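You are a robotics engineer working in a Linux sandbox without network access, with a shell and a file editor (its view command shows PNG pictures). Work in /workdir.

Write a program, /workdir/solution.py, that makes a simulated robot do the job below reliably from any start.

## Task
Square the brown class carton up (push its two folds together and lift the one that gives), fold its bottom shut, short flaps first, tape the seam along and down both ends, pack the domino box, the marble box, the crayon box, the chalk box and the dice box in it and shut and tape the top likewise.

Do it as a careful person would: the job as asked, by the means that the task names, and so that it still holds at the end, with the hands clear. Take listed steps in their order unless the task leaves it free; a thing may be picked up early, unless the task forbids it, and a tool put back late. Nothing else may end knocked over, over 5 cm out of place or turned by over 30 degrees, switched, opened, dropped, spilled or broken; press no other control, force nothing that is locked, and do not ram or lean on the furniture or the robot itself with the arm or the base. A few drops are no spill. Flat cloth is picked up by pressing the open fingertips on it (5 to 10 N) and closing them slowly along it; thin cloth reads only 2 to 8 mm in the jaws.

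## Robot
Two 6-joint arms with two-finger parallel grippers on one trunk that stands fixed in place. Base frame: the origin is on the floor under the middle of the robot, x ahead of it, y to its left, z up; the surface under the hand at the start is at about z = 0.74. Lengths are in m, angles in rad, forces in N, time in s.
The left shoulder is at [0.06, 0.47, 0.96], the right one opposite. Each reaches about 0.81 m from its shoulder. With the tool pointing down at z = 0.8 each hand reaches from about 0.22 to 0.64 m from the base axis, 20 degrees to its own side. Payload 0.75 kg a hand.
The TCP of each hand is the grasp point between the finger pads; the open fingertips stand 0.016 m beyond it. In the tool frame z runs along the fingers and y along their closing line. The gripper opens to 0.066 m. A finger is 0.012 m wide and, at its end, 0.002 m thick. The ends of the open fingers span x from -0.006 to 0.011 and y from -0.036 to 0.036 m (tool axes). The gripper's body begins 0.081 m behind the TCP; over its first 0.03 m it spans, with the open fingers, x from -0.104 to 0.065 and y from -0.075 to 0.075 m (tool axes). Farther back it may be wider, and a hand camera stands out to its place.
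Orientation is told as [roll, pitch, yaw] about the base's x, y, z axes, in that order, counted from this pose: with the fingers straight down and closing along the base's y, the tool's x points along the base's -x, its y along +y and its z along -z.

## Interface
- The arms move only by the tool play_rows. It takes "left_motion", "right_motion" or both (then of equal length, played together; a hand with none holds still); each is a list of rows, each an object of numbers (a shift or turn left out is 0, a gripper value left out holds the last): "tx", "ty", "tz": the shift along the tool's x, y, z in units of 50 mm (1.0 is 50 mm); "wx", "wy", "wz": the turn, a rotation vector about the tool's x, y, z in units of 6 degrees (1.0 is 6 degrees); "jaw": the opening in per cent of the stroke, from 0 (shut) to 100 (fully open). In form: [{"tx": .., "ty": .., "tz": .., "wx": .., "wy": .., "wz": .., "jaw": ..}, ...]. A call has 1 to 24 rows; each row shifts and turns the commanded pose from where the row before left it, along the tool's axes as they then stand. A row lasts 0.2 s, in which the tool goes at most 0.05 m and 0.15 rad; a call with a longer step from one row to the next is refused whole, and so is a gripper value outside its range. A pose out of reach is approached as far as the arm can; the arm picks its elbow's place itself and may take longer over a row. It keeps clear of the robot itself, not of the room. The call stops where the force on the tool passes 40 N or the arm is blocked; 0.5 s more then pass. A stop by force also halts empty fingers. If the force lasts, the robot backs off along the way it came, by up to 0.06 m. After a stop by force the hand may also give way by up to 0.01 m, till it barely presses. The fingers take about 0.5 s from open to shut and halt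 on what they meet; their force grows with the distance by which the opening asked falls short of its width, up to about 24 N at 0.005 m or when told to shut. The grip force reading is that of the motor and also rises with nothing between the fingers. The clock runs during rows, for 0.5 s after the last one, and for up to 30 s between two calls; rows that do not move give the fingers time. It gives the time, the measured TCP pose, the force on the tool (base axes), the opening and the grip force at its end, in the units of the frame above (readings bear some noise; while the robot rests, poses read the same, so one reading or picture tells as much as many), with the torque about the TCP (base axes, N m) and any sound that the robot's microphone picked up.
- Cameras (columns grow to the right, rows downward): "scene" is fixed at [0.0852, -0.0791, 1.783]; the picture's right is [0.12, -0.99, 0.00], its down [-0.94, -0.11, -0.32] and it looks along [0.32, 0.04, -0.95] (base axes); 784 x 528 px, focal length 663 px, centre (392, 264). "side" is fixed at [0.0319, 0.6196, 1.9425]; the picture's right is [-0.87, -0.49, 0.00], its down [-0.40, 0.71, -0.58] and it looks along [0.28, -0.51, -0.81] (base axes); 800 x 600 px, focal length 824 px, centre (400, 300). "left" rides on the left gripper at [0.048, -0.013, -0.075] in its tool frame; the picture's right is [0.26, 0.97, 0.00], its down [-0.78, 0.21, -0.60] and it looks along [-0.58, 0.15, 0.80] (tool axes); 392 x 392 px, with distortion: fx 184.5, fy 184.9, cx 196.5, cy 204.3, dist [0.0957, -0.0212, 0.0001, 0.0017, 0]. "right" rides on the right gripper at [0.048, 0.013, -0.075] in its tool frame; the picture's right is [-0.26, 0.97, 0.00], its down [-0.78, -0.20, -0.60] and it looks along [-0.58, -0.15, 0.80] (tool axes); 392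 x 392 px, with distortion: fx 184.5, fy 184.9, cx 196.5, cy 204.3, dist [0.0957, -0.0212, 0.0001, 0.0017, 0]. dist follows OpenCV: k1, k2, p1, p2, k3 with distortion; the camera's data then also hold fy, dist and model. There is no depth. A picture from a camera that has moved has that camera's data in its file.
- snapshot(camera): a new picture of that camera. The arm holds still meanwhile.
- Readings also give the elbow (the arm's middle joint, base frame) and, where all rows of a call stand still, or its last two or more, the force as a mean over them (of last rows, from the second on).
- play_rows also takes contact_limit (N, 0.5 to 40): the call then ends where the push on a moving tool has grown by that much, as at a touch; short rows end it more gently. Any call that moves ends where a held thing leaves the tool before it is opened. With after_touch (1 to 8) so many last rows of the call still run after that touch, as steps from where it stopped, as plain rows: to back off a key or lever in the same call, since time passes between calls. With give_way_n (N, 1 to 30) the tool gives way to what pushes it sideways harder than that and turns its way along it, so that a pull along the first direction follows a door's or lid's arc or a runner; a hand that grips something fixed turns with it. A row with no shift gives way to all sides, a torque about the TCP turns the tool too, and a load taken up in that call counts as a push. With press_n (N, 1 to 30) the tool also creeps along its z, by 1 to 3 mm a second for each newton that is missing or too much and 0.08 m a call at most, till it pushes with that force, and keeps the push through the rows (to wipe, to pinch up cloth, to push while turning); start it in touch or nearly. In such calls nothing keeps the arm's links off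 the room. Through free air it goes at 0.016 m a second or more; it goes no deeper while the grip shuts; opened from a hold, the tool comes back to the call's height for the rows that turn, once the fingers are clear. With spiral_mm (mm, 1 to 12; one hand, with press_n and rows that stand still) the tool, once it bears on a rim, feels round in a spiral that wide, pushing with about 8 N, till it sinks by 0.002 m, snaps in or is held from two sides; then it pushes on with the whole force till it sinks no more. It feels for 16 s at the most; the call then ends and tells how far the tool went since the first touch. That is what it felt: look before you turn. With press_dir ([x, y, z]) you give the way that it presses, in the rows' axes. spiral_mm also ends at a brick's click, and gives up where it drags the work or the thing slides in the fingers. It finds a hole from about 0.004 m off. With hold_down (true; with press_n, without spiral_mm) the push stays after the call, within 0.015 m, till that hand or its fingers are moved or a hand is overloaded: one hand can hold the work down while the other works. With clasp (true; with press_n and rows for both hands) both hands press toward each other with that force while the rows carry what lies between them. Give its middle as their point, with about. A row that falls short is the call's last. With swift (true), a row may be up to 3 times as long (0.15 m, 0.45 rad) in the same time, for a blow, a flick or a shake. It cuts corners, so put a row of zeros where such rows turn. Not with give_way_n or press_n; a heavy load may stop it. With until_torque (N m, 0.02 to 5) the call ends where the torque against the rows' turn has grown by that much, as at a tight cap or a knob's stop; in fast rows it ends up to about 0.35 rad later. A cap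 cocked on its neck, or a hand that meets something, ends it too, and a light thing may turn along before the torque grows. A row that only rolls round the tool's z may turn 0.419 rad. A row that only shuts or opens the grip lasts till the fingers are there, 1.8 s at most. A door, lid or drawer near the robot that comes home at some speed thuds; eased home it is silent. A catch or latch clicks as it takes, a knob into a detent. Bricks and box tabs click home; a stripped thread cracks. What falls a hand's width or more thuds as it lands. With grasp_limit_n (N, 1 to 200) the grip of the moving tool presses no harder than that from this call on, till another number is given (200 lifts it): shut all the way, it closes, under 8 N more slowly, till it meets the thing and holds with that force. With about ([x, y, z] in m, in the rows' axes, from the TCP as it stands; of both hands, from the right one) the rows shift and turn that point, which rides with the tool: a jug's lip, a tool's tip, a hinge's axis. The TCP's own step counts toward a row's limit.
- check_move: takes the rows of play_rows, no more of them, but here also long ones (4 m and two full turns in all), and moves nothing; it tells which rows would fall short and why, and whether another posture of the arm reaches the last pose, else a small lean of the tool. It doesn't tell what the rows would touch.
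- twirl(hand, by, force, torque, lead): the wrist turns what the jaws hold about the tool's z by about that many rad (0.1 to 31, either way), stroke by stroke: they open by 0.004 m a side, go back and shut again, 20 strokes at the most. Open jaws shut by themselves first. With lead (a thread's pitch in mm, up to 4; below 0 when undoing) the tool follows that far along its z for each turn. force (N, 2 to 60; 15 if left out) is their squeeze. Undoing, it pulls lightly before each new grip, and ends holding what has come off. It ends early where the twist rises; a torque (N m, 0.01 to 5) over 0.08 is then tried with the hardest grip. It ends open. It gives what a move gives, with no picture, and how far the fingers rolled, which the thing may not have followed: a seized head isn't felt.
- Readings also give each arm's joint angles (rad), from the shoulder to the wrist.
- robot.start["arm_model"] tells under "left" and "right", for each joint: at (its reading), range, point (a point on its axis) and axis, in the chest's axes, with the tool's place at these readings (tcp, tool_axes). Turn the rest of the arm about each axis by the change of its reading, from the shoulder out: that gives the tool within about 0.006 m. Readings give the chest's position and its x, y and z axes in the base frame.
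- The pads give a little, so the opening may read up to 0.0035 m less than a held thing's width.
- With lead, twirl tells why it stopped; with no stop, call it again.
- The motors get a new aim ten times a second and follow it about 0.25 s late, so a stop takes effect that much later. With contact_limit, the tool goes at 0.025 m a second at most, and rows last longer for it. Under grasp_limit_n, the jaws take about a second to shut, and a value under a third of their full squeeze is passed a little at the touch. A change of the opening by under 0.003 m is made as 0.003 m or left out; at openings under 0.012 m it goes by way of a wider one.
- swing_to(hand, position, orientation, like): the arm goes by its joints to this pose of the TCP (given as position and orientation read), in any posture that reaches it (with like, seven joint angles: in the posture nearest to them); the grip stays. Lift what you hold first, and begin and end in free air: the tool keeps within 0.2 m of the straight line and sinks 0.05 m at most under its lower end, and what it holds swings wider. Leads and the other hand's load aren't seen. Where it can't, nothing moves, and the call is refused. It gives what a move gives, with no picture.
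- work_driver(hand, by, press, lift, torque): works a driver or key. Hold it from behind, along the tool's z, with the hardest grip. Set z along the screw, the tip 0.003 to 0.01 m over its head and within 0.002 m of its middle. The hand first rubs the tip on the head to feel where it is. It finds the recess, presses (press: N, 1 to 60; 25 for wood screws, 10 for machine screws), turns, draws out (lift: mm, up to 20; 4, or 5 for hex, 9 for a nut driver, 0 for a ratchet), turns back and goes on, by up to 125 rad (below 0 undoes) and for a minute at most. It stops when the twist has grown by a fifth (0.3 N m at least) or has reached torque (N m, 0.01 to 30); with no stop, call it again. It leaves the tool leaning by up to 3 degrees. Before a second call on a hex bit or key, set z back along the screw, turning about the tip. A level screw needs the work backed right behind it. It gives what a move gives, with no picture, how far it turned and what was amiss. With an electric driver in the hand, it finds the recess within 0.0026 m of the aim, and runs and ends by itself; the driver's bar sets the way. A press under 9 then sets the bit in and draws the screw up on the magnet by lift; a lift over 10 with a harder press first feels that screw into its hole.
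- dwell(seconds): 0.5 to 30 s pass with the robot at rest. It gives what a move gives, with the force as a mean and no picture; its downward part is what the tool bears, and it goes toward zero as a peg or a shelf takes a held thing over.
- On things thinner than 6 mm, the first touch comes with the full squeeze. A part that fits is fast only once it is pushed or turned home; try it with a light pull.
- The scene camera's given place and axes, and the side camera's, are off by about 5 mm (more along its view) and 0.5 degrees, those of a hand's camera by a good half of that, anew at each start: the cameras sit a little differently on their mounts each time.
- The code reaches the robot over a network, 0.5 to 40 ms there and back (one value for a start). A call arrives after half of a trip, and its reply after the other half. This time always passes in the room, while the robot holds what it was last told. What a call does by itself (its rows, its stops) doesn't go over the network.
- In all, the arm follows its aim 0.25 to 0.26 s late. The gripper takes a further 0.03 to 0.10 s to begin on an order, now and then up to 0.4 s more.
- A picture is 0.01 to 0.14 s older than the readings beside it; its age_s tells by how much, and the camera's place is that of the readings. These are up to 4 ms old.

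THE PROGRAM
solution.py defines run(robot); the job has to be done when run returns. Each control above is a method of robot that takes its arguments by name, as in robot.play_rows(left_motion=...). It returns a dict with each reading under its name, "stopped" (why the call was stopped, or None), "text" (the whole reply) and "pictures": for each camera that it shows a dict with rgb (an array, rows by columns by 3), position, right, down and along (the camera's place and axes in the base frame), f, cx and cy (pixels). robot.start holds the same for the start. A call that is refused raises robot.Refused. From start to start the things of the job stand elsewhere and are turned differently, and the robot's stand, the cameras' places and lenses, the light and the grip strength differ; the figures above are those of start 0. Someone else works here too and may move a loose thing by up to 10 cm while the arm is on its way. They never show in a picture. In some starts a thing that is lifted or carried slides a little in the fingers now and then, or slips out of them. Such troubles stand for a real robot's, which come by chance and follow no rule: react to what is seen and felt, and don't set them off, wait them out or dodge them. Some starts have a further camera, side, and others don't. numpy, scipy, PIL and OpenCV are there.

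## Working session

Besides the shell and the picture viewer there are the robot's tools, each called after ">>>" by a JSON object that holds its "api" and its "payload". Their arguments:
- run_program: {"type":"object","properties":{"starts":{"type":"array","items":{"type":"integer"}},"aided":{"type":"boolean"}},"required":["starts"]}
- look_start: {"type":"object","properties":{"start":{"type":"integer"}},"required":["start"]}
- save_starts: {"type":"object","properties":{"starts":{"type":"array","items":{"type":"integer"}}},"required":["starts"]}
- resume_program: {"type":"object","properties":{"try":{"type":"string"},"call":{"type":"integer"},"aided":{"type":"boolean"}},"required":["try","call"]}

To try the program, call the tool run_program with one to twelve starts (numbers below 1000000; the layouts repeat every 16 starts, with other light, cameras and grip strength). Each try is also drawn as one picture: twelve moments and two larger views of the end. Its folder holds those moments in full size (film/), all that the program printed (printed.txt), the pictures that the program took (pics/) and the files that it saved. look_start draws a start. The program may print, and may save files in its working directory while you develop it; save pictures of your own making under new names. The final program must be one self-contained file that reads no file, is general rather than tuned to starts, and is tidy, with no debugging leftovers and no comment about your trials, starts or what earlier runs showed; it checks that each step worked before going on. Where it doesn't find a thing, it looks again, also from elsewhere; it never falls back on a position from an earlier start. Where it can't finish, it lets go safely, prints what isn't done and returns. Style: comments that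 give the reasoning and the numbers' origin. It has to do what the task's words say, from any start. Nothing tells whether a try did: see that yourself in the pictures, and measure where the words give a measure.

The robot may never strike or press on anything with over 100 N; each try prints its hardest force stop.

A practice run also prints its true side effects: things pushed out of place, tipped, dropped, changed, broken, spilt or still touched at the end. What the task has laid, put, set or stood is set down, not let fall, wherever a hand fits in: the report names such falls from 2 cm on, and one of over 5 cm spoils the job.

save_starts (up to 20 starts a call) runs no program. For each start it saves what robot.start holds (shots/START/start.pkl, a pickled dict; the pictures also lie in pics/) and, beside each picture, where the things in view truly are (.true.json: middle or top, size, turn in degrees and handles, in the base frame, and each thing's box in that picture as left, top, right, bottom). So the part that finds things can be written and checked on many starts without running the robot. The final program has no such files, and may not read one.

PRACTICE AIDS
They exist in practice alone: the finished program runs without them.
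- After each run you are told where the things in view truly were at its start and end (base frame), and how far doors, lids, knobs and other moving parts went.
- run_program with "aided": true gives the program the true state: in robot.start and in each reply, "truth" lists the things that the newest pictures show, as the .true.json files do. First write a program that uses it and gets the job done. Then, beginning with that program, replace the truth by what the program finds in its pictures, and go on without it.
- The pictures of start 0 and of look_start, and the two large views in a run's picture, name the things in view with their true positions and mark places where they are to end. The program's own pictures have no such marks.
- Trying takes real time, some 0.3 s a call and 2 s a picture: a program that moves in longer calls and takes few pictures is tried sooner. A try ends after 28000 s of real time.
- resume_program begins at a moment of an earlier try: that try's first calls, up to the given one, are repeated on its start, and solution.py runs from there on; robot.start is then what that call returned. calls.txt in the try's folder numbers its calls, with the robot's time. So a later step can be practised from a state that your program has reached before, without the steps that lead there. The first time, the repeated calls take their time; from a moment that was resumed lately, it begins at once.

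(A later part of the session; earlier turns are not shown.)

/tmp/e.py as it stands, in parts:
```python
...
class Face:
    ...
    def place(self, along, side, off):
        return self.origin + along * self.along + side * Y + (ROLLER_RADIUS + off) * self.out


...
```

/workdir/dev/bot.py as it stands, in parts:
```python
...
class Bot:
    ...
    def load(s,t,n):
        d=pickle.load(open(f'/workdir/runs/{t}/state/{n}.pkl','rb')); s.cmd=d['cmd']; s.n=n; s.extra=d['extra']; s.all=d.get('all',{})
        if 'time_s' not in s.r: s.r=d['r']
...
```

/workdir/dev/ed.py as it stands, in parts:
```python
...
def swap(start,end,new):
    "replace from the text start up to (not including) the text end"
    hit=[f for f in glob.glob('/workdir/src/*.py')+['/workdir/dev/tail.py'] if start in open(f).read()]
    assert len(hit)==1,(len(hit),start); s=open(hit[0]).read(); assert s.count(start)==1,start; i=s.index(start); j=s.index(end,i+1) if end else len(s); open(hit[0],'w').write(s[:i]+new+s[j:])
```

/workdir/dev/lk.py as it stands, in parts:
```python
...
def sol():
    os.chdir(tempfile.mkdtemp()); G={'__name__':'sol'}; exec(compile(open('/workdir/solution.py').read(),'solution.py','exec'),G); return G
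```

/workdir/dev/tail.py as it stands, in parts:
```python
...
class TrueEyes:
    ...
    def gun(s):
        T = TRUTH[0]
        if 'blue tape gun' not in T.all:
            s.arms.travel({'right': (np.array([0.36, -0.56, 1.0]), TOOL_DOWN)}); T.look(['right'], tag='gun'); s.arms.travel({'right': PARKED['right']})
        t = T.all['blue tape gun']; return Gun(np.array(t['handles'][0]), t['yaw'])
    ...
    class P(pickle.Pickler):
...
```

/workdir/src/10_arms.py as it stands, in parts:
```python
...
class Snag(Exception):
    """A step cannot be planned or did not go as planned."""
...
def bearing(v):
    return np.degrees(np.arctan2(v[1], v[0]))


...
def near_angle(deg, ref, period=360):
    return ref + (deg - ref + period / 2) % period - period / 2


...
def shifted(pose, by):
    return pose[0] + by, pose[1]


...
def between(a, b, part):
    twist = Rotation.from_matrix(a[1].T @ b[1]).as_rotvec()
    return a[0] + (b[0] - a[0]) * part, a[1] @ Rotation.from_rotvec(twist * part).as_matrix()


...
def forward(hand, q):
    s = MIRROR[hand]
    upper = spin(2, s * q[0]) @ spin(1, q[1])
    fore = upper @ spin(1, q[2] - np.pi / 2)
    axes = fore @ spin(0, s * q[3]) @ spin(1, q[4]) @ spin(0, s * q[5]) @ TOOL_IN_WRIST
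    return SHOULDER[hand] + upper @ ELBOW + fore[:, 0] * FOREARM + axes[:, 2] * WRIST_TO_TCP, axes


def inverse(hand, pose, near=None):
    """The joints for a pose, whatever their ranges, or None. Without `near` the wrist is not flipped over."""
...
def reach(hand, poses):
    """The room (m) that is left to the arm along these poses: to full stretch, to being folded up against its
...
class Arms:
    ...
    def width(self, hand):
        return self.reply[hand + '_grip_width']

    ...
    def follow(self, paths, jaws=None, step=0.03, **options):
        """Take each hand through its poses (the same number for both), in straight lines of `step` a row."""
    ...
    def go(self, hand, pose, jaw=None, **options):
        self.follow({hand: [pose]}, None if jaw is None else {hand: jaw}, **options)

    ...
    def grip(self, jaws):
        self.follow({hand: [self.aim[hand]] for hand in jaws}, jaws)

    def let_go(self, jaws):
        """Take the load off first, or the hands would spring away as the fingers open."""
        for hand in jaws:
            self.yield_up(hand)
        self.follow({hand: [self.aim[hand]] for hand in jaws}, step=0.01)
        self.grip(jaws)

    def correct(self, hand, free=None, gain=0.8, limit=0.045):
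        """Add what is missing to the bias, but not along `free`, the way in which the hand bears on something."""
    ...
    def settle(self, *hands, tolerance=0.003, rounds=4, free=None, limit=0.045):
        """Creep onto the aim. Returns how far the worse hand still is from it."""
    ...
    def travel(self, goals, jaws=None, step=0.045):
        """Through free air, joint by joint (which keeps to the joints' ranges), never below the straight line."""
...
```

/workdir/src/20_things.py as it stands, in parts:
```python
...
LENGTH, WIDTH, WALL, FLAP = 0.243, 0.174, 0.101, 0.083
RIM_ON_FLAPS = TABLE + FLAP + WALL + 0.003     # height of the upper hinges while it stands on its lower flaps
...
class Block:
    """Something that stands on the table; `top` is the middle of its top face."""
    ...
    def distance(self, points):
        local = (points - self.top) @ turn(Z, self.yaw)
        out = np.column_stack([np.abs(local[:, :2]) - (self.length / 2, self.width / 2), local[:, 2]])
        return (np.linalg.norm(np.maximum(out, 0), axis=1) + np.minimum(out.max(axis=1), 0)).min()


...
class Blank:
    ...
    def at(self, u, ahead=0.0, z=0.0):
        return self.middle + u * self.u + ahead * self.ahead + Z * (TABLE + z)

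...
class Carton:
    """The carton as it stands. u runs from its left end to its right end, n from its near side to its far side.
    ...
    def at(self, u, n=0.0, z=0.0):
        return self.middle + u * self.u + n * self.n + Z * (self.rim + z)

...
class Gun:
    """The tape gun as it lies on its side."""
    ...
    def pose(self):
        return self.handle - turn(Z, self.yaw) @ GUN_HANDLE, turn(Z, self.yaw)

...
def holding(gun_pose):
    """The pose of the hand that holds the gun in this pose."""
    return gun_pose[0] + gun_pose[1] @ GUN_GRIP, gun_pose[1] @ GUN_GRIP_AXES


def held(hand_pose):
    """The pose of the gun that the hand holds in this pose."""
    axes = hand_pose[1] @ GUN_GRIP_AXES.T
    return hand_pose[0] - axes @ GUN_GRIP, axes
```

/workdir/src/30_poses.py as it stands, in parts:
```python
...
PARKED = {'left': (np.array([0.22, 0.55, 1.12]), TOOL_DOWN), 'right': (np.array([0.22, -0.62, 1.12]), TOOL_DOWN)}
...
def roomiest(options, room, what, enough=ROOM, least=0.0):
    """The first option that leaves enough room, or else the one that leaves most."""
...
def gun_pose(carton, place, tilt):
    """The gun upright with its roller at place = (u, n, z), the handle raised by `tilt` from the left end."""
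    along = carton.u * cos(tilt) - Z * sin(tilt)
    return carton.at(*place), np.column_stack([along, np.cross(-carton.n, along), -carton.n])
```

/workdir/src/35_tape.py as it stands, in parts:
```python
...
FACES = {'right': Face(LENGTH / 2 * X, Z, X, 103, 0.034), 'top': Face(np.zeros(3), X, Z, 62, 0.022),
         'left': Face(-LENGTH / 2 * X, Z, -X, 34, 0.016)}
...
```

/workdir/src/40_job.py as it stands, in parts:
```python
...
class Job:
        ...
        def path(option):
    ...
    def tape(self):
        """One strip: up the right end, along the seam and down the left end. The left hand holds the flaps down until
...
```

```bash
cd /workdir && cat src/40_job.py
```

```text
# ---------------------------------------------------------------- the job
class Job:
    def __init__(self, robot):
        self.arms = Arms(robot)
        self.eyes = Eyes(self.arms)
        self.things = dict(BOUNDS)      # what the hands and the carton have to keep clear of
        self.blank = self.carton = self.gun = None

    def clearance(self, points, but=()):
        return min(thing.distance(points) for name, thing in self.things.items() if name not in but)

    def hand_room(self, hand, poses, opening=STROKE):
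        return min(reach(hand, poses), self.clearance(np.vstack([hand_points(pose, opening) for pose in poses]), ['beyond']))

    def park(self, *hands):
        self.arms.travel({hand: PARKED[hand] for hand in hands or HANDS}, dict.fromkeys(hands or HANDS, 100))

    @staticmethod
    def clear_of(hand, pose, by):
        """The pose backed off along the fingers by this much, or as far as the arm allows."""
        return next((backed(pose, by * part) for part in (1, 0.85, 0.7, 0.55, 0.4) if reach(hand, [backed(pose, by * part)]) > 0.004), pose)

    def arrive(self, goals, jaws, back=0.05, tolerance=0.003):
        """Travel to well behind the goals, take out the arms' errors nearer to them, and go in along the fingers."""
        self.arms.travel({hand: self.clear_of(hand, pose, back + 0.06) for hand, pose in goals.items()}, jaws)
        for hand in goals:
            self.arms.correct(hand)
        self.arms.follow({hand: [self.clear_of(hand, pose, back)] for hand, pose in goals.items()}, step=0.025)
        self.arms.settle(*goals, rounds=2, tolerance=tolerance)
        self.arms.follow({hand: [pose] for hand, pose in goals.items()}, step=0.02)
        self.arms.settle(*goals, rounds=2, tolerance=tolerance)

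    def withdraw(self, *hands, by=0.11):
        for hand in hands:
            self.arms.yield_up(hand)
        self.arms.follow({hand: [self.clear_of(hand, self.arms.aim[hand], by)] for hand in hands}, step=0.02)

    def pinch(self, *hands):
        self.arms.grip(dict.fromkeys(hands, 0))
        for hand in hands:
            if not 0.0012 < self.arms.width(hand) < 0.008:
                raise Snag(f'the {hand} hand has no flap in its fingers')

    def survey(self):
        self.park()
        self.things.update(self.eyes.goods())
        self.gun = self.eyes.gun()
        self.things.update(self.gun.blocks())

    # -------------------------------------------------------- squaring up
    def stop_room(self, blank, ahead):
        return min(ROOM, self.hand_room('left', [stop_pose(blank, ahead, corner) for corner in (0, 50, 95)], 0))

    def stop_place(self, blank):
        return max((0, -0.015, 0.015), key=lambda ahead: self.stop_room(blank, ahead))

    def room_to_square(self, blank, floor=-1):
        def rooms():
            yield self.clearance(blank.footprint()) + 0.012
            yield self.hand_room('right', [lifter_pose(blank, 0), lifter_pose(blank, 97)])
            yield self.stop_room(blank, self.stop_place(blank))
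            yield self.hand_room('right', [backed(self.tube_pinch(replace(blank, corner=45), 0, 25), 0.05)])
        return least_of(rooms(), floor)

    def make_room(self):
        """Slide the flat carton to where both folds can be reached and it can rise freely."""
        blank = self.blank = self.eyes.blank()
        if self.room_to_square(blank) > 0.8 * ROOM:
            return
        grid = itertools.product(np.arange(0.38, 0.5, 0.015), np.arange(-0.26, 0.0, 0.01), range(-110, -69, 5))
        places = sorted((Blank(np.array([x, y, 0]), yaw) for x, y, yaw in grid),
                        key=lambda b: np.linalg.norm(b.footprint() - blank.footprint()))
        goal = roomiest(places, self.room_to_square, 'square the carton')
        self.note('slide', blank, goal, self.room_to_square(blank), self.room_to_square(goal))

        def presser(part):
            # The fingertips hold better on card than the card does on the table, so it follows them.
            at = Blank(blank.middle + part * (goal.middle - blank.middle), blank.yaw + part * (goal.yaw - blank.yaw))
            return {'right': tip_at(at.at(0.09, z=0.009), frame(lean(at.u, 5), -at.ahead))}

        self.arrive({'right': shifted(presser(0)['right'], 0.01 * Z)}, {'right': 100})
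        self.arms.go('right', presser(0)['right'], step=0.006)
        self.arms.press('right', 12)
        self.arms.track(presser, np.linspace(0, 1, 7)[1:], pieces=3, free=Z)
        self.arms.settle('right', rounds=2, free=Z)
        self.withdraw('right')
        self.park('right')
        self.blank = self.eyes.blank()

    def square(self):
        """The left hand stops one fold, the right hand pushes the other one toward it and lifts it as it gives."""
        arms, blank = self.arms, self.blank
        ahead = self.stop_place(blank)
        goals = {'left': stop_pose(blank, ahead), 'right': lifter_pose(blank, 0)}
        arms.travel({hand: shifted(pose, 0.09 * Z) for hand, pose in goals.items()}, {'left': 0, 'right': 100})
        arms.follow({hand: [shifted(pose, 0.02 * Z)] for hand, pose in goals.items()})
        arms.settle(*HANDS, rounds=2)
        arms.touch_down(*HANDS)
        self.note('down', arms.pose('left')[0], arms.force('left'), arms.pose('right')[0], arms.force('right'))
        # Fingertips that drag on the table would wedge there, so they travel just over it.
        arms.aim['right'] = shifted(goals['right'], Z * (arms.pose('right')[0][2] + 0.005 - goals['right'][0][2]))
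        arms.go('right', arms.aim['right'])
        arms.settle('right', tolerance=0.002, rounds=3)
        slack = arms.force('right') @ blank.u
        for _ in range(16):
            arms.follow({'left': [arms.aim['left']], 'right': [shifted(arms.aim['right'], -0.007 * blank.u)]})
            self.note('push', *[(arms.force(hand) @ blank.u, arms.force(hand)[2], arms.missing(hand) @ blank.u, arms.pose(hand)[0][2]) for hand in HANDS])
            if arms.force('right') @ blank.u - max(slack, 0) > 10:
                break
            arms.correct('right', free=blank.u)
            arms.correct('left', free=Z, gain=0.6)
        else:
            raise Snag('the folds were not felt between the hands')
        # The fingers rise with the fold, for it would bind if it had to slide on them, and ease off if the push grows.
        felt = {hand: arms.pose(hand)[0] - goals[hand][0] for hand in HANDS}
        radius = WIDTH + arms.missing('right') @ blank.u
        for corner in range(5, 101, 5):
            spoke = blank.u * cos(corner) + Z * sin(corner)
            poses = {'right': lifter_pose(blank, corner, radius)}
            if corner > 30:
                poses['left'] = stop_pose(blank, ahead, corner)
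            arms.follow({hand: [shifted(pose, felt[hand])] for hand, pose in poses.items()}, step=0.01)
            for hand in poses:
                arms.correct(hand, free=spoke if hand == 'right' else None, gain=0.6)
            radius += np.clip(0.001 * (arms.force('right') @ spoke - 12), 0, 0.006)
        # Opened past square and kept there, the creases hold it up against its own weight.
        arms.wait(20)
        self.check('held')
        for corner in range(90, 29, -10):
            arms.go('right', shifted(lifter_pose(blank, corner), felt['right'] - 0.025 * Z + 0.0004 * (90 - corner) * blank.u), step=0.012)
        arms.follow({'left': [backed(arms.aim['left'], 0.08)], 'right': [backed(arms.aim['right'], 0.1)]}, step=0.02)
        self.park()
        self.blank = self.eyes.tube(replace(blank, corner=45))
        if self.blank.corner < 30:
            raise Snag('the carton has not opened')

    @staticmethod
    def tube_pinch(tube, tilt, bend):
        """Fingers astride the uppermost bottom flap of the lying tube, straight above its centre of weight."""
        hinge = tube.at(WIDTH / 2 * cos(tube.corner), -WALL / 2, 0.002 + WIDTH * sin(tube.corner))
        up = Z * sin(bend) - tube.ahead * cos(bend)
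        return hinge + up * (FLAP - 0.022), frame(-up * cos(tilt) - tube.u * sin(tilt), tube.u)

    def room_to_hold(self, carton, floor=-1):
        def rooms():
            yield self.clearance(carton.footprint()) + 0.005
            for hand, pose in haul_poses(carton).items():
                yield reach(hand, [backed(pose, 0.05), pose])
        return least_of(rooms(), floor)

    def stand_up(self):
        """Take the tube by a bottom flap and stand it on its top flaps, so that the bottom is uppermost."""
        arms, tube = self.arms, self.blank
        along = -WIDTH / 2 * cos(tube.corner)

        def path(option):
            tilt, bend, carton = option
            start = self.tube_pinch(tube, tilt, bend)
            point, axes = pinch_pose(carton, 'far', along, tilt, 0)
            end = point, axes @ turn(Z, 180)
            poses = [start]
            for part in np.linspace(0, 1, 9):
                point, axes = between(start, end, part)
                # The tube's lowest edge swings through below the hand and has to stay over the table.
                hang = (1.7 * FLAP + WALL) * sin(90 * part) + WIDTH * sin(tube.corner) * cos(90 * part)
                poses.append((point + Z * max(0.025, TABLE + hang + 0.03 - point[2]), axes))
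            return poses + [end]

        def room(option, floor):
            def rooms():
                yield self.clearance(option[2].footprint()) / 2.5       # it lands blind, give or take 4 cm
                poses = path(option)
                yield self.hand_room('right', [backed(poses[0], 0.05)] + poses + [backed(poses[-1], 0.04)])
            return least_of(rooms(), floor)

        # Relieved of its own weight, the tube opens by some 10 degrees more.
        places = Carton(np.array([0.4, -0.22, 0]), -70, RIM_ON_FLAPS, tube.corner + 10).nearby(0.04, 10)
        option = roomiest(((tilt, bend, carton) for carton in places for bend in (20, 30) for tilt in (10, 20, 0, -15)),
                          room, 'stand the carton up')
        self.note('stand', option, room(option, -1))
        poses = path(option)
        # The flap is level when the fingers go round it. They bend it up, or their grip would press the tube flat.
        start = self.tube_pinch(tube, option[0], 0)[0], poses[0][1]
        arms.travel({'right': shifted(backed(start, 0.06), 0.09 * Z)}, {'right': 100})
        arms.go('right', backed(start, 0.06))
        arms.settle('right', rounds=2)
        arms.go('right', start, step=0.02)
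        arms.go('right', shifted(poses[0], 0.004 * Z), step=0.012)
        arms.settle('right', rounds=2)
        self.pinch('right')
        self.check('pinched')
        arms.follow({'right': poses[1:-1]}, step=0.025)
        arms.settle('right', rounds=2)
        self.check('hanging')
        arms.go('right', poses[-1], step=0.008)
        arms.settle('right', rounds=2, free=Z)
        self.leave(option[2], 'right')

    def leave(self, carton, *hands):
        """Let go of the carton, which should now be like this, and see how it is."""
        self.arms.let_go(dict.fromkeys(hands, 100))
        self.withdraw(*hands)
        self.park(*hands)
        self.carton = self.eyes.carton(carton)

    def take_hold(self, hands=HANDS):
        poses = haul_poses(self.carton)
        self.arrive({hand: poses[hand] for hand in hands}, dict.fromkeys(hands, 100), tolerance=0.005)
        self.pinch(*hands)

    def haul(self, goal, hands=HANDS, lift=0.0, pieces=2):
        """With the long flaps in hand, bring the carton to the goal's place, corner angle and flap angles."""
        start = self.carton

        def poses(part):
            carton = start.toward(goal, part)
            both = haul_poses(replace(carton, rim=carton.rim + lift * min(1, 4 * part, 4 - 4 * part)))
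            return {hand: both[hand] for hand in hands}

        self.arms.track(poses, np.linspace(0, 1, 9)[1:], pieces, limit=0.025)
        self.carton = goal

    def fetch(self):
        """Have the right hand drag the carton to where the left hand can take hold of it too."""
        for _ in range(3):
            if self.room_to_hold(self.carton) > 0.012:
                return
            places = replace(self.carton, middle=np.array([0.38, -0.16, 0]), yaw=-45).nearby(0.04)
            goal = roomiest(places, self.room_to_hold, 'hold the carton', enough=0.03)
            self.note('fetch', goal, self.room_to_hold(goal))
            self.take_hold(['right'])
            self.haul(goal, ['right'], pieces=3)
            self.arms.settle('right', rounds=2, limit=0.025)
            self.leave(goal, 'right')
        raise Snag('the carton is out of the left hand\'s reach')

    def spread_and_leave(self):
        """Bend the long flaps outward, out of the way; card keeps about half of a bend."""
        self.haul(replace(self.carton, flaps={**self.carton.flaps, 'near': -32, 'far': -32}))
        self.check('spread')
        self.haul(replace(self.carton, flaps={**self.carton.flaps, 'near': -13, 'far': -13}), pieces=1)
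        self.arms.settle(*HANDS, rounds=2, limit=0.025)
        self.leave(self.carton, *HANDS)

    def room_to_shut(self, carton, floor=-1):
        def rooms():
            yield self.clearance(carton.footprint())
            yield reach('left', [folder_pose(carton, 58), straddle_pose(carton), anchor_pose(carton), anchor_pose(carton, 90, 0.052, -0.05),
                                 end_pusher_pose(carton, 'left', 115)])
            yield reach('right', [end_pusher_pose(carton, 'right', -15), span_pose(carton, 0.06)])
            yield reach('right', [holding(gun_pose(carton, face.place(along, 0, off), face.tilt)) for face, along, off in (
                (FACES['right'], 0, 0.03), (FACES['top'], 0.13, 0.03), (FACES['top'], -0.14, 0.03), (FACES['left'], -0.06, 0.03))])
        return least_of(rooms(), floor)

    def bench(self, rim):
        """The place at which the carton is shut and taped: both hands and the gun have to reach it."""
        best = roomiest(Carton(np.array([0.39, -0.16, 0]), -35, rim).nearby(0.05, 15), self.room_to_shut, 'shut the carton')
        self.note('bench', best, self.room_to_shut(best))
        return best

    def true_up(self):
        """The creases spring back to a slant. Pulled as far past square and kept there, they settle near square."""
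        self.fetch()
        start = self.carton
        goal = roomiest(replace(start, corner=137).nearby(), lambda goal, floor: least_of(
            (self.room_to_hold(start.toward(goal, part), floor) for part in (1, 0.6)), floor), 'pull the carton square')
        self.note('shear', self.room_to_hold(start), goal, self.room_to_hold(goal))
        self.take_hold()
        self.haul(goal, pieces=3)
        self.arms.settle(*HANDS, rounds=1, limit=0.025)
        self.check('sheared')
        self.arms.wait(30)
        self.haul(replace(self.carton, corner=90))
        self.haul(replace(self.bench(RIM_ON_FLAPS), flaps=self.carton.flaps), lift=0.012)
        self.spread_and_leave()

    # -------------------------------------------------------- shutting
    def fold_short_flaps(self):
        """Both at once, so that the two pushes cancel and the light carton stays where it is."""
        arms, carton = self.arms, self.carton

        def poses(angle):
            return {end: end_pusher_pose(carton, end, angle) for end in ENDS}

        self.arrive(poses(min(carton.flaps[end] for end in ENDS) - 15), dict.fromkeys(HANDS, 50))
        arms.track(poses, range(-5, 116, 10), pieces=5)
        arms.settle(*HANDS, rounds=2)
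        self.check('short in')
        arms.wait(30)
        arms.track(poses, (100, 80, 60, 45))
        self.withdraw(*HANDS)
        self.park()
        self.carton = self.eyes.carton(replace(carton, flaps={**carton.flaps, 'left': 68, 'right': 68}))

    def fold_far_flap(self):
        """A long flap jams on short flaps that have sprung up, so the right hand holds those down until the far flap
        is over them. That flap is first creased in the left hand's grip, since a push would only shove the carton along."""
        arms, carton = self.arms, self.carton
        self.arrive({'right': span_pose(carton, 0.05)}, {'right': 100}, back=0.03)
        arms.go('right', span_pose(carton, -0.008), step=0.012)
        arms.settle('right', rounds=2)
        self.arrive({'left': folder_pose(carton, carton.flaps['far'])}, {'left': 100})
        self.pinch('left')
        self.check('span')

        def folder(angle):
            return {'left': folder_pose(carton, angle)}

        def pusher(angle):
            return {'left': anchor_pose(carton, angle, 0.052, -0.05)}

        arms.track(folder, np.linspace(carton.flaps['far'], 58, 10)[1:], pieces=3, limit=0.025)
        self.check('far in')
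        arms.wait(4)
        arms.track(folder, (48, 38), limit=0.025)
        arms.let_go({'left': 70})
        self.withdraw('left', by=0.07)
        self.arrive(pusher(15), {'left': 0}, back=0.02)
        self.check('far rest')
        arms.track(pusher, range(22, 60, 6), pieces=2)
        self.withdraw('right', by=0.12)
        arms.track(pusher, (70, 80, 90), pieces=2, free=Z)
        arms.press('left', 13)
        arms.settle('left', rounds=2, free=Z)
        self.park('right')
        self.carton = self.eyes.carton(replace(carton, flaps={**carton.flaps, 'left': 90, 'right': 90, 'far': 90}))

    def fold_near_flap(self):
        """The left hand holds the carton down meanwhile, and then takes over both flaps."""
        arms, carton = self.arms, self.carton

        def pusher(angle):
            return {'right': side_pusher_pose(carton, angle)}

        first = carton.flaps['near'] - 15
        self.arrive(pusher(first), {'right': 100})
        arms.track(pusher, np.linspace(first, 68, 10)[1:], pieces=4)
        self.check('near in')
        arms.track(pusher, (78, 88), pieces=2, free=Z)
        arms.press('right', 7)
        self.withdraw('left', by=0.05)
        self.check('flat')
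        self.arrive({'left': shifted(straddle_pose(carton), 0.015 * Z)}, {'left': 100}, back=0.02)
        arms.go('left', straddle_pose(carton), step=0.006)
        arms.press('left', 13)
        arms.settle('left', rounds=2, free=Z)
        self.withdraw('right', by=0.1)
        self.park('right')
        self.carton = self.eyes.carton(replace(carton, flaps=dict.fromkeys(carton.flaps, 90.0)))

    # -------------------------------------------------------- taping
    def take_gun(self):
        arms, grasp = self.arms, holding(self.gun.pose())
        arms.travel({'right': shifted(grasp, 0.12 * Z)}, {'right': 80})
        arms.go('right', shifted(grasp, 0.045 * Z))
        arms.settle('right')
        arms.go('right', grasp, step=0.015)
        arms.settle('right', rounds=1)
        arms.grip({'right': 0})
        if not 0.017 < arms.width('right') < 0.028:
            raise Snag('the handle of the gun is not in the fingers')
        arms.follow({'right': [shifted(grasp, 0.04 * Z), shifted(grasp, 0.26 * Z)]}, step=0.025)

    def put_gun_back(self):
        arms, grasp = self.arms, holding(self.gun.pose())
        arms.travel({'right': shifted(grasp, 0.26 * Z)}, step=0.035)
        arms.go('right', shifted(grasp, 0.05 * Z))
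        arms.settle('right', rounds=3)
        arms.go('right', shifted(grasp, -0.004 * Z), step=0.01)
        arms.let_go({'right': 80})
        arms.shift('right', 0.12 * Z)

    def tape(self):
        """One strip: up the right end, along the seam and down the left end. The left hand holds the flaps down until
        the tape does, and then the carton. A first short stroke, out to the right edge, finds the seam and that edge."""
        arms, carton = self.arms, self.carton
        self.take_gun()
        taper = Taper(arms, carton)
        note('sag', taper.sag)
        first = taper.top(0.065, 0.16, hover=0.035) + 0.008
        self.check('first')
        taper.end('right', False, [(np.array([0.165, taper.side, 0.035]), FACES['right'].tilt)])
        self.check('right end')
        last = taper.top(first, 0.02, via=[(np.array([0.145, taper.side, 0.03]), 85)])
        self.withdraw('left', by=0.05)
        anchor = anchor_pose(carton)
        arms.go('left', shifted(backed(anchor, 0.06), -0.05 * carton.u), jaw=0)
        arms.go('left', shifted(anchor, 0.015 * Z))
        arms.settle('left')
        arms.go('left', anchor, step=0.006)
        arms.press('left', 13)
        self.check('anchor')
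        taper.top(last, -0.16)
        taper.end('left', True, [(np.array([-0.155, taper.side, 0.02]), FACES['left'].tilt)])
        self.check('left end')
        taper.move([(np.array([-0.17, 0, 0.05]), 45), (np.array([-0.1, -0.08, 0.1]), 55)], step=0.02)
        self.withdraw('left')
        self.park('left')
        self.put_gun_back()
        self.park()
        self.carton = self.eyes.carton(carton)

    def steps(self):
        return [self.survey, self.make_room, self.square, self.stand_up, self.true_up, self.fold_short_flaps, self.fold_far_flap, self.fold_near_flap, self.tape]
```

```bash
cd /workdir && cat dev/tail.py dev/build.py dev/lg.sh dev/lk.py dev/ed.py
```

```text
# ================================================================ development only
import os, pickle, time, traceback
np.set_printoptions(precision=3, suppress=True, linewidth=200)
LOG = open('log.txt', 'w', buffering=1)
COUNT = [0]
def fmt(a):
    if isinstance(a, (float, np.floating)): return '%.3f' % a
    if isinstance(a, Carton): return 'C(%.3f,%.3f y%.1f c%.0f %s)' % (*a.middle[:2], a.yaw, a.corner, ' '.join('%s%.0f' % (k[0].upper(), v) for k, v in a.flaps.items()))
    if isinstance(a, Blank): return 'B(%.3f,%.3f y%.1f c%.0f)' % (*a.middle[:2], a.yaw, a.corner)
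    if isinstance(a, tuple): return '(' + ' '.join(map(fmt, a)) + ')'
    return str(a)
def note(*a): print(COUNT[0], *map(fmt, a), file=LOG)
_call = Arms.call
def call(self, name, **k):
    reply = _call(self, name, **k); COUNT[0] += 1
    for l in reply['text'].split('\n'):
        if not l.startswith(('left_', 'right_', 'chest', 'time_s', 'taken', 'left joints allow', 'right joints allow', 'stops so far')) and l: note('  !!', l[:200])
    return reply
Arms.call = call
Job.note = staticmethod(note)

class Truth:
    "what the truth lists of the newest pictures say"
    def __init__(s, arms): s.arms = arms; s.all = {}; s.take(arms.reply)
    def take(s, r):
        new = {t['name'].replace('brown class carton ', ''): t for t in r.get('truth') or []}; s.all.update(new); return new
    def look(s, cams=('scene', 'side', 'right', 'left'), tag=None):
        T = {}; pics = {}
        for c in cams:
            if c != cams[0] and len(cams) > 1 and (tag in ('blank', 'goods') or sum('flap' in k for k in T) >= 5 and any('wall' in k for k in T)): break
            try: r = s.arms.call('snapshot', camera=c)
            except s.arms.robot.Refused: continue
            T.update(s.take(r)); pics[c] = r['pictures'][c]
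        if tag and not os.environ.get('DRY'):
            os.makedirs('looks', exist_ok=True)
            pickle.dump(dict(truth=T, pictures={k: {a: b for a, b in p.items() if a != 'rgb'} for k, p in pics.items()}, call=COUNT[0], tag=tag,
                             poses={h: s.arms.pose(h) for h in HANDS}, widths={h: s.arms.width(h) for h in HANDS}), open('looks/%d.pkl' % COUNT[0], 'wb'))
        return T
    @staticmethod
    def walls(T):
        "centre of each wall and the carton's own axes u (left->right wall) and a (to the top flaps)"
        W = {}; u = a = d = None
        for w in ('front', 'back', 'left', 'right'):
            for e, sg in (('bottom', 1), ('top', -1)):
                t = T.get(f'{w} {e} flap')
                if t:
                    ax = np.array(t['axis'])
                    if w == 'front': u = -sg * ax
                    if w == 'back': u = sg * ax
                    if w == 'left': d = sg * ax
                    if w == 'right': d = -sg * ax
            t = T.get(w + ' wall')
            if t: a = -np.array(t['axis'])
        if a is None and u is not None and d is not None: a = unit(np.cross(d, u))
        if a is None: return None
        for w in ('front', 'back', 'left', 'right'):
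            for e, sg in (('bottom', 1), ('top', -1)):
                t = T.get(f'{w} {e} flap')
                if t: W[w] = np.array(t['pivot']) + sg * a * (0.0505 if w in ('front', 'back') else 0.047)
            t = T.get(w + ' wall')
            if t: W[w] = np.array(t['centre'])
        th = [t['now'] if w != 'back' else 180 - t['now'] for w in ('left', 'right', 'back') for t in [T.get(w + ' wall')] if t]
        th = np.mean(th) if th else np.degrees(np.arccos(np.clip(unit(u) @ unit(d), -1, 1)))
        if 'left' in W and 'right' in W: u = W['right'] - W['left']
        if u is None: u = turn(a, th) @ d
        u = unit(u); d = turn(a, -th) @ u
        off = dict(front=-WIDTH / 2 * d, back=WIDTH / 2 * d, left=-LENGTH / 2 * u, right=LENGTH / 2 * u)
        return np.mean([W[w] - off[w] for w in W], axis=0), u, d, a, th
    def state(s, T, guess=None):
        got = s.walls(T)
        if got is None:
            t, i = T.get('brown class carton'), T.get('inside')
            if not t and not i: return None
            u = way((t or i)['yaw']); th = getattr(guess, 'corner', 90.0)
            if (t['tilt'] < 45) if t else isinstance(guess, Blank):
                return Blank(level(t['centre'] if t else np.array(i['top']) + 0.0445 * np.cross(Z, u)), bearing(u), th)
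            if not t or guess is None: return None
            if u @ way(-45) < 0: u = -u
            d = turn(Z, th) @ u; m = min((level(t['centre']) + k * WIDTH / 2 * d for k in (1, -1)), key=lambda m: np.linalg.norm(m - guess.middle))
            return Carton(m, bearing(u), t['centre'][2] + WALL / 2, th + 0.001, dict.fromkeys(ENDS + SIDES, np.nan))
        m, u, d, a, th = got
        if abs(a[2]) < 0.7: return Blank(level(m - WIDTH / 2 * d), bearing(u), th)
        e = 'bottom' if a[2] < 0 else 'top'; names = dict(left='left', right='right', near='front', far='back')
        if np.cross(u, d)[2] < 0: d = -d; th = 180 - th; names.update(near='back', far='front')
        if u @ way(-45) < 0: u = -u; names = dict(left='right', right='left', near=names['far'], far=names['near'])
        return Carton(level(m), bearing(u), m[2] + WALL / 2, th, {k: T.get(f'{w} {e} flap', {}).get('now', np.nan) for k, w in names.items()})

def check(self, tag):
    if os.environ.get('DRY'): return
    T = TRUTH[0].look(tag=tag); c = TRUTH[0].state(T, self.carton or self.blank); a = self.arms
    note('==', tag, 't=%.0f' % a.reply['time_s'], c, 'rim %.3f' % c.rim if isinstance(c, Carton) else '',
         *['%s miss %s F %s w %.4f' % (h[0], (a.missing(h) * 1000).round().astype(int), a.force(h).round().astype(int), a.width(h)) for h in HANDS if np.linalg.norm(a.aim[h][0] - PARKED[h][0]) > 0.02])
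Job.check = check

class TrueEyes:
    def __init__(s, arms): s.arms = arms
    def look(s, tag, guess):
        T = TRUTH[0].look(tag=tag)
        if tag != 'blank' and not os.environ.get('DRY') and TRUTH[0].walls(T) is None and np.linalg.norm(s.arms.aim['right'][0] - PARKED['right'][0]) < 0.02:
            s.arms.travel({'right': (np.array([0.3, -0.32, 1.12]), frame(lean(way(-120), 25), way(-120)))}); T.update(TRUTH[0].look(['right'], tag=tag + '2')); s.arms.travel({'right': PARKED['right']})
        c = TRUTH[0].state(T, guess); note('eyes', tag, c); return c
    def goods(s):
        T = TRUTH[0]; T.look(tag='goods'); out = {}
        for n, size in BOXES.items():
            t = T.all[n + ' box']; out[n] = Block(np.array(t['centre']) + Z * size[2] / 2, t['yaw'], *size[:2])
        t = T.all.get('goods board')
        if t: out['board'] = Block(np.array(t['centre']) + Z * 0.005, t['yaw'], *BOARD[:2])
        else: out['board'] = Block(level(np.mean([b.top for b in out.values()], 0)) + Z * 0.749, out['domino'].yaw + 90, *BOARD[:2])
        return out
    def gun(s):
        T = TRUTH[0]
        if 'blue tape gun' not in T.all:
            s.arms.travel({'right': (np.array([0.36, -0.56, 1.0]), TOOL_DOWN)}); T.look(['right'], tag='gun'); s.arms.travel({'right': PARKED['right']})
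        t = T.all['blue tape gun']; return Gun(np.array(t['handles'][0]), t['yaw'])
    def blank(s): return replace(s.look('blank', Blank(X, 0)), corner=0)
    def tube(s, guess): return s.look('tube', guess) or guess
    def carton(s, guess):
        c = s.look('carton', guess)
        if not isinstance(c, Carton): raise Snag('not standing')
        c.flaps = {k: guess.flaps[k] if np.isnan(v) else v for k, v in c.flaps.items()}; c.rim = guess.rim
        return c
if 'Eyes' not in globals(): Eyes = TrueEyes
TRUTH = [None]

def run(robot):
    job = Job(robot); TRUTH[0] = Truth(job.arms); first = 0
    def state():
        return dict(job={k: (type(v).__name__, v) for k, v in vars(job).items() if k not in ('arms', 'eyes')}, arms={k: v for k, v in vars(job.arms).items() if k not in ('robot', 'reply')},
                    eyes={k: v for k, v in vars(job.eyes).items() if k != 'arms'}, reply={k: v for k, v in job.arms.reply.items() if k != 'pictures'}, count=COUNT[0], all=TRUTH[0].all)
    class P(pickle.Pickler):
        def persistent_id(s, o): return (type(o).__name__, vars(o)) if type(o).__name__ in ('Block', 'Blank', 'Carton', 'Gun', 'Camera') else None
    class U(pickle.Unpickler):
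        def persistent_load(s, p): o = object.__new__(globals()[p[0]]); vars(o).update(p[1]); return o
    if RESUME:
        first = RESUME[1]; d = U(open('/workdir/runs/%s/state/%d.pkl' % RESUME, 'rb')).load()
        vars(job).update({k: v[1] for k, v in d['job'].items()}); vars(job.arms).update(d['arms']); vars(job.eyes).update(d['eyes']); job.arms.reply = d['reply']; COUNT[0] = d['count']; TRUTH[0].all = d['all']
    os.makedirs('state', exist_ok=True)
    for i, step in list(enumerate(job.steps()))[first:LAST]:
        P(open('state/%d.pkl' % i, 'wb')).dump(state()); note('#### step', i, getattr(step, '__name__', ''), 't=%.0f' % job.arms.reply['time_s']); t0 = time.process_time()
        try: step()
        except Exception as e:
            note('FAILED', repr(e), ' < '.join('%s:%d' % (f.name, f.lineno) for f in traceback.extract_tb(e.__traceback__)[::-1])); job.check('failed'); print('failed', i, repr(e)); return
    P(open('state/%d.pkl' % (i + 1), 'wb')).dump(state()); note('#### end', i + 1)
# build.py [run step] [-l last] : src/*.py + dev/tail.py -> solution.py ; prints the call to resume from
import sys,glob,re
a=sys.argv[1:]; last=None
if '-l' in a: i=a.index('-l'); last=int(a[i+1]); del a[i:i+2]
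res=None
if a:
    run=sorted(glob.glob('/workdir/runs/'+a[0]+'*'))[-1].split('/')[-1]; res=(run,int(a[1]))
    for l in open(f'/workdir/runs/{run}/log.txt'):
        if re.match(r'\d+ #### (step|end) %s\b'%a[1],l): print('resume',run,'call',l.split()[0])
s=''.join(open(f).read() for f in sorted(glob.glob('/workdir/src/*.py')))+open('/workdir/dev/tail.py').read()+f'\nRESUME={res!r}\nLAST={last!r}\n'
open('/workdir/solution.py','w').write(s); compile(s,'solution.py','exec')
#!/bin/bash
# lg.sh [n runs] : the logs of the newest runs
for d in $(ls -d /workdir/runs/* | tail -${1:-1}); do echo "--- $(basename $d)"; grep -v -E "${2:- push }" $d/log.txt | cut -c1-220 | tail -${3:-60}; done
import pickle,glob,os,sys,tempfile
def looks(run):
    run=sorted(glob.glob('/workdir/runs/'+run+'*'))[-1]
    return [pickle.load(open(f,'rb')) for f in sorted(glob.glob(run+'/looks/*.pkl'),key=lambda f:int(os.path.basename(f)[:-4]))]
def sol():
    os.chdir(tempfile.mkdtemp()); G={'__name__':'sol'}; exec(compile(open('/workdir/solution.py').read(),'solution.py','exec'),G); return G
import glob
def sub(a,b,n=1):
    "replace in whichever src file holds the text"
    hit=[f for f in glob.glob('/workdir/src/*.py')+['/workdir/dev/tail.py'] if a in open(f).read()]
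    assert len(hit)==1,(len(hit),a[:80]); s=open(hit[0]).read(); assert n==0 or s.count(a)==n,(s.count(a),a[:80]); open(hit[0],'w').write(s.replace(a,b))
def swap(start,end,new):
    "replace from the text start up to (not including) the text end"
    hit=[f for f in glob.glob('/workdir/src/*.py')+['/workdir/dev/tail.py'] if start in open(f).read()]
    assert len(hit)==1,(len(hit),start); s=open(hit[0]).read(); assert s.count(start)==1,start; i=s.index(start); j=s.index(end,i+1) if end else len(s); open(hit[0],'w').write(s[:i]+new+s[j:])
```

```bash
cd /workdir && python3 dev/build.py 069 8 -l 9 && cat > /tmp/g.py <<'E'
import sys,json; sys.path.insert(0,'/workdir/dev')
from lk import *
L=json.load(open('/workdir/dev/layouts.json')); G=sol(); globals().update(G)
def both(p):
    a=inverse('right',p)
    if a is None: return None,None
    b=inverse('right',p,np.array([a[0],a[1],a[2],near_angle(a[3]+np.pi,0,2*np.pi),-a[4],near_angle(a[5]+np.pi,0,2*np.pi)]))
    return a,b
for k in (L if isinstance(L,dict) else range(len(L))):
    g=L[k]['gun']; gun=Gun(np.array([g[0],g[1],0.769]),g[2]); gr=holding(gun.pose())
    print(k,np.round(g,2),*[' | h%.2f %s'%(h,np.round(both(shifted(gr,h*Z))[1][3:],1)) for h in (0,0.06,0.12,0.2,0.26)])
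c=Carton(np.array([0.39,-0.16,0]),-35,RIM_ON_FLAPS)
for name,al in (('right',-0.06),('top',0.12),('top',0),('top',-0.12),('left',-0.06)):
    f=FACES[name]; p=holding(gun_pose(c,f.place(al,0,0),f.tilt)); print(name,al,p[0],inverse('right',p))
p=holding(gun_pose(c,np.array([0.07,0,0.1]),62)); print(p[0],inverse('right',p)); print(inverse('right',PARKED['right']))
E
python3 /tmp/g.py
```

```text
resume 069_start12 call 242
0 [ 0.36 -0.59 10.  ]  | h0.00 [-0.9 -0.7 -3. ]  | h0.06 [-1.2 -0.6 -2.6]  | h0.12 [-1.6 -0.5 -2.2]  | h0.20 [-2.1 -0.6 -1.6]  | h0.26 [-2.3 -0.8 -1.3]
1 [ 0.48 -0.59 12.9 ]  | h0.00 [-1.1 -0.5 -2.6]  | h0.06 [-1.4 -0.5 -2.3]  | h0.12 [-1.7 -0.4 -1.9]  | h0.20 [-2.2 -0.5 -1.4]  | h0.26 [-2.4 -0.7 -1.1]
2 [  0.43  -0.57 -39.24]  | h0.00 [ 0.8 -0.6  2.9]  | h0.06 [ 1.  -0.5  2.6]  | h0.12 [ 1.5 -0.4  2.1]  | h0.20 [ 2.1 -0.5  1.4]  | h0.26 [ 2.4 -0.6  1.1]
3 [ 0.39 -0.48 13.97]  | h0.00 [-0.5 -0.7 -3.1]  | h0.06 [-0.6 -0.5 -2.8]  | h0.12 [-1.1 -0.3 -2.3]  | h0.20 [-2.2 -0.4 -1.2]  | h0.26 [-2.6 -0.5 -0.8]
4 [ 0.42 -0.51  3.95]  | h0.00 [-0.3 -0.6 -3.1]  | h0.06 [-0.5 -0.4 -2.9]  | h0.12 [-0.9 -0.2 -2.4]  | h0.20 [-2.4 -0.3 -0.9]  | h0.26 [-2.7 -0.5 -0.6]
5 [ 0.39 -0.68  5.23]  | h0.00 [-1.2 -0.6 -2.7]  | h0.06 [-1.5 -0.6 -2.4]  | h0.12 [-1.8 -0.6 -2. ]  | h0.20 [-2.1 -0.7 -1.6]  | h0.26 [-2.3 -0.8 -1.3]
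6 [  0.45  -0.51 -15.62]  | h0.00 [ 0.3 -0.5  3. ]  | h0.06 [ 0.5 -0.4  2.9]  | h0.12 [ 1.  -0.2  2.3]  | h0.20 [ 2.4 -0.3  0.8]  | h0.26 [ 2.8 -0.4  0.5]
7 [ 0.41 -0.46 -7.9 ]  | h0.00 [ 0.3 -0.6  3.1]  | h0.06 [ 0.4 -0.4  2.9]  | h0.12 [ 0.9 -0.2  2.4]  | h0.20 [ 2.4 -0.3  0.9]  | h0.26 [ 2.7 -0.5  0.6]
8 [ 0.45 -0.49 -5.18]  | h0.00 [ 0.1 -0.5  3.1]  | h0.06 [ 0.1 -0.3  3.1]  | h0.12 [ 0.3 -0.1  2.9]  | h0.20 [ 3.  -0.2  0.2]  | h0.26 [ 3.1 -0.4  0.1]
9 [ 0.35 -0.62 26.  ]  | h0.00 [-1.5 -0.8 -2.8]  | h0.06 [-1.7 -0.8 -2.5]  | h0.12 [-1.9 -0.8 -2.2]  | h0.20 [-2.2 -0.9 -1.8]  | h0.26 [-2.3 -1.1 -1.6]
10 [ 0.4  -0.62  3.06]  | h0.00 [-0.8 -0.6 -2.9]  | h0.06 [-1.1 -0.5 -2.6]  | h0.12 [-1.5 -0.4 -2.1]  | h0.20 [-2.1 -0.5 -1.4]  | h0.26 [-2.4 -0.7 -1.1]
11 [  0.41  -0.48 -26.54]  | h0.00 [ 0.7 -0.7  3. ]  | h0.06 [ 1.  -0.5  2.7]  | h0.12 [ 1.5 -0.4  2.2]  | h0.20 [ 2.1 -0.5  1.4]  | h0.26 [ 2.4 -0.6  1.1]
12 [  0.4   -0.56 -14.  ]  | h0.00 [-0.  -0.6 -3.1]  | h0.06 [-0.1 -0.4 -3.1]  | h0.12 [-0.1 -0.2 -3. ]  | h0.20 [-3.  -0.2 -0.2]  | h0.26 [-3.1 -0.4 -0.1]
13 [ 0.47 -0.47 -8.79]  | h0.00 [ 0.3 -0.5  3. ]  | h0.06 [ 0.5 -0.3  2.8]  | h0.12 [ 1.1 -0.2  2.2]  | h0.20 [ 2.5 -0.3  0.8]  | h0.26 [ 2.8 -0.4  0.5]
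14 [ 0.32 -0.53 -9.82]  | h0.00 [-0.1 -0.9  3.1]  | h0.06 [-0.2 -0.6 -3.1]  | h0.12 [-0.4 -0.2 -2.8]  | h0.20 [-2.8 -0.2 -0.4]  | h0.26 [-3.  -0.5 -0.2]
15 [  0.35  -0.48 -11.33]  | h0.00 [ 0.2 -0.8 -3.1]  | h0.06 [ 0.3 -0.5  3. ]  | h0.12 [ 0.7 -0.3  2.6]  | h0.20 [ 2.5 -0.3  0.8]  | h0.26 [ 2.8 -0.5  0.5]
right -0.06 [ 0.569 -0.273  1.051] [ 0.14   0.361  1.304  0.749  1.138 -0.935]
top 0.12 [ 0.443 -0.185  1.13 ] [ 0.703 -0.115  1.713 -0.24   0.685 -0.341]
top 0 [ 0.345 -0.116  1.13 ] [ 1.079 -0.143  1.742 -0.596  0.84   0.159]
top -0.12 [ 0.246 -0.047  1.13 ] [ 1.424 -0.028  1.614 -0.774  1.071  0.477]
left -0.06 [0.167 0.008 1.005] [ 1.731  0.384  1.635 -1.227  1.32   0.823]
[ 0.402 -0.156  1.217] [ 0.857 -0.11   1.414 -0.318  1.009 -0.253]
[-0.753 -0.442  1.8    0.     1.783 -0.753]
```

```bash
cd /workdir && cat > /tmp/g.py <<'E'
import sys,json; sys.path.insert(0,'/workdir/dev')
from lk import *
L=json.load(open('/workdir/dev/layouts.json')); G=sol(); globals().update(G)
c=Carton(np.array([0.39,-0.16,0]),-35,RIM_ON_FLAPS)
cb=Block(c.at(0),c.yaw,LENGTH,WIDTH)
goal=holding(gun_pose(c,np.array([0.07,0,0.1]),62))
GP=np.array([(0.013,0,0.03),(0.013,0,-0.03),(-0.117,0.113,0.03),(-0.117,0.113,-0.03),(-0.29,0.034,0),(0,0.04,0)])
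def path(gun,d,sw):
    gr=holding(replace(gun,yaw=gun.yaw+d).pose())
    top=shifted(holding(replace(gun,yaw=gun.yaw+d+sw).pose()),0.26*Z)
    lo=shifted(gr,0.045*Z)
    return [between(top,lo,t) for t in np.linspace(0,1,9)]+[gr]
for k in (L if isinstance(L,dict) else range(len(L))):
    g=L[k]['gun']; gun=Gun(np.array([g[0],g[1],0.769]),g[2])
    out=[]
    for d,sw in ((0,20),(0,-20),(4,20),(-4,-20),(8,20),(-8,-20)):
        p=path(gun,d,sw); r=reach('right',p)
        if r<0.01: continue
        a,b=inverse('right',p[0]),inverse('right',goal); zs=[];ds=[]
        for t in np.linspace(0,1,30):
            q=forward('right',a+(b-a)*t); q=shifted(q,Z*max(0,between(p[0],goal,t)[0][2]-q[0][2])); h=held(q); P=h[0]+GP@h[1].T; zs.append(P[:,2].min()); ds.append(cb.distance(P))
        out.append('(%d,%d) r%.3f z%.2f d%.3f'%(d,sw,r,min(zs),min(ds)))
    print(k,np.round(g,2),' | '.join(out))
E
python3 /tmp/g.py
```

```text
0 [ 0.36 -0.59 10.  ] (0,20) r0.054 z0.96 d0.031 | (0,-20) r0.026 z0.97 d0.040 | (4,20) r0.059 z0.96 d0.030 | (-4,-20) r0.012 z0.97 d0.040 | (8,20) r0.065 z0.96 d0.029
1 [ 0.48 -0.59 12.9 ] (0,20) r0.042 z0.96 d0.033 | (0,-20) r0.013 z0.97 d0.040 | (4,20) r0.051 z0.96 d0.032 | (8,20) r0.060 z0.96 d0.032
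2 [  0.43  -0.57 -39.24] (0,-20) r0.045 z1.00 d0.082 | (-4,-20) r0.053 z1.00 d0.082 | (-8,-20) r0.061 z1.00 d0.081
3 [ 0.39 -0.48 13.97] (0,20) r0.032 z0.96 d0.036 | (4,20) r0.041 z0.96 d0.034 | (8,20) r0.050 z0.96 d0.033
4 [ 0.42 -0.51  3.95] (0,20) r0.014 z0.96 d0.037 | (4,20) r0.025 z0.96 d0.036 | (8,20) r0.034 z0.96 d0.035
5 [ 0.39 -0.68  5.23] (0,20) r0.067 z0.96 d0.031 | (0,-20) r0.042 z0.97 d0.040 | (4,20) r0.075 z0.96 d0.030 | (-4,-20) r0.029 z0.97 d0.040 | (8,20) r0.083 z0.96 d0.029 | (-8,-20) r0.015 z0.97 d0.040
6 [  0.45  -0.51 -15.62] (-4,-20) r0.018 z1.00 d0.082 | (-8,-20) r0.028 z1.00 d0.082
7 [ 0.41 -0.46 -7.9 ] (0,-20) r0.014 z1.00 d0.083 | (-4,-20) r0.026 z1.00 d0.082 | (-8,-20) r0.035 z1.00 d0.082
8 [ 0.45 -0.49 -5.18] 
9 [ 0.35 -0.62 26.  ] (0,20) r0.085 z0.95 d0.027 | (0,-20) r0.078 z0.96 d0.036 | (4,20) r0.092 z0.95 d0.026 | (-4,-20) r0.072 z0.96 d0.037 | (8,20) r0.099 z0.95 d0.025 | (-8,-20) r0.065 z0.97 d0.038
10 [ 0.4  -0.62  3.06] (0,20) r0.052 z0.96 d0.033 | (4,20) r0.060 z0.96 d0.032 | (8,20) r0.067 z0.96 d0.031
11 [  0.41  -0.48 -26.54] (0,-20) r0.052 z1.00 d0.081 | (-4,-20) r0.060 z1.00 d0.080 | (-8,-20) r0.067 z1.00 d0.080
12 [  0.4   -0.56 -14.  ] (8,20) r0.012 z0.96 d0.037
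13 [ 0.47 -0.47 -8.79] (-4,-20) r0.015 z1.00 d0.082 | (-8,-20) r0.025 z1.00 d0.082
14 [ 0.32 -0.53 -9.82] 
15 [  0.35  -0.48 -11.33] 
```

```bash
cd /workdir && cat > /tmp/e.py <<'E'
import sys; sys.path.insert(0,'/workdir/dev')
from ed import *
swap("    def take_gun(self):","    def tape(self):",'''    def way_to_gun(self):
        """Poses from high above the gun down to its handle. If the gun points straight away from the shoulder, the
        wrist would be stretched out and rolled to its stop: the hand then comes in on a curve and grips a little askew."""
        def path(option):
            skew, side = option
            keys = [shifted(holding(replace(self.gun, yaw=self.gun.yaw + side * (skew + swing)).pose()), height * Z)
                    for swing, height in ((35, 0.26), (25, 0.11), (0, 0.04), (0, 0))]
            return [between(a, b, part) for a, b in zip(keys, keys[1:-1]) for part in np.arange(4) / 4] + keys[-2:]

        return path(roomiest(itertools.product((0, 4, 8, 12), (-1, 1)), lambda option, floor: reach('right', path(option)),
                             'take the gun', enough=0.015))

    def take_gun(self):
        arms, path = self.arms, self.way_to_gun()
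        arms.travel({'right': path[0]}, {'right': 90})
        arms.follow({'right': path[1:-2]})
        arms.correct('right')
        arms.go('right', path[-2])
        arms.settle('right')
        arms.go('right', path[-1], step=0.015)
        arms.settle('right', rounds=1)
        arms.grip({'right': 0})
        if not 0.017 < arms.width('right') < 0.028:
            raise Snag('the handle of the gun is not in the fingers')
        arms.follow({'right': path[-2::-1]}, step=0.025)

    def put_gun_back(self):
        arms, path = self.arms, self.way_to_gun()
        arms.travel({'right': path[0]}, step=0.035)
        arms.follow({'right': path[1:-3]})
        arms.correct('right')
        arms.follow({'right': path[-3:-1]})
        arms.settle('right', rounds=3)
        arms.go('right', shifted(path[-1], -0.004 * Z), step=0.01)
        arms.let_go({'right': 90})
        arms.follow({'right': path[-2::-1]})

''')
E
python3 /tmp/e.py; python3 dev/build.py 069 8 -l 9; cat > /tmp/g.py <<'E'
import sys,json; sys.path.insert(0,'/workdir/dev')
from lk import *
L=json.load(open('/workdir/dev/layouts.json')); G=sol(); globals().update(G)
j=object.__new__(Job)
for k in (L if isinstance(L,dict) else range(len(L))):
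    g=L[k]['gun']; j.gun=Gun(np.array([g[0],g[1],0.769]),g[2]); p=j.way_to_gun()
    print(k,np.round(g,2),'%.3f'%reach('right',p),'%.0f %.0f'%tuple(bearing(held(p[i])[1][:,0])-g[2] for i in (0,-1)))
E
python3 /tmp/g.py
```

```text
resume 069_start12 call 242
0 [ 0.36 -0.59 10.  ] 0.054 35 0
1 [ 0.48 -0.59 12.9 ] 0.043 35 -0
2 [  0.43  -0.57 -39.24] 0.052 -35 -0
3 [ 0.39 -0.48 13.97] 0.045 35 0
4 [ 0.42 -0.51  3.95] 0.040 35 0
5 [ 0.39 -0.68  5.23] 0.068 35 0
6 [  0.45  -0.51 -15.62] 0.031 -35 -0
7 [ 0.41 -0.46 -7.9 ] 0.043 -35 -0
8 [ 0.45 -0.49 -5.18] 0.022 -39 -4
9 [ 0.35 -0.62 26.  ] 0.040 -35 0
10 [ 0.4  -0.62  3.06] 0.058 35 -0
11 [  0.41  -0.48 -26.54] 0.062 -35 0
12 [  0.4   -0.56 -14.  ] 0.023 -43 -8
13 [ 0.47 -0.47 -8.79] 0.025 -35 0Traceback (most recent call last):
  File "/tmp/g.py", line 6, in <module>
    g=L[k]['gun']; j.gun=Gun(np.array([g[0],g[1],0.769]),g[2]); p=j.way_to_gun()
                                                                  ~~~~~~~~~~~~^^
  File "solution.py", line 1073, in way_to_gun
    return path(roomiest(itertools.product((0, 4, 8, 12), (-1, 1)), lambda option, floor: reach('right', path(option)),
                ~~~~~~~~^^^^^^^^^^^^^^^^^^^^^^^^^^^^^^^^^^^^^^^^^^^^^^^^^^^^^^^^^^^^^^^^^^^^^^^^^^^^^^^^^^^^^^^^^^^^^^^
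                         'take the gun', enough=0.015))
                         ^^^^^^^^^^^^^^^^^^^^^^^^^^^^^
  File "solution.py", line 499, in roomiest
    raise Snag(f'there is no room to {what}')
sol.Snag: there is no room to take the gun
```

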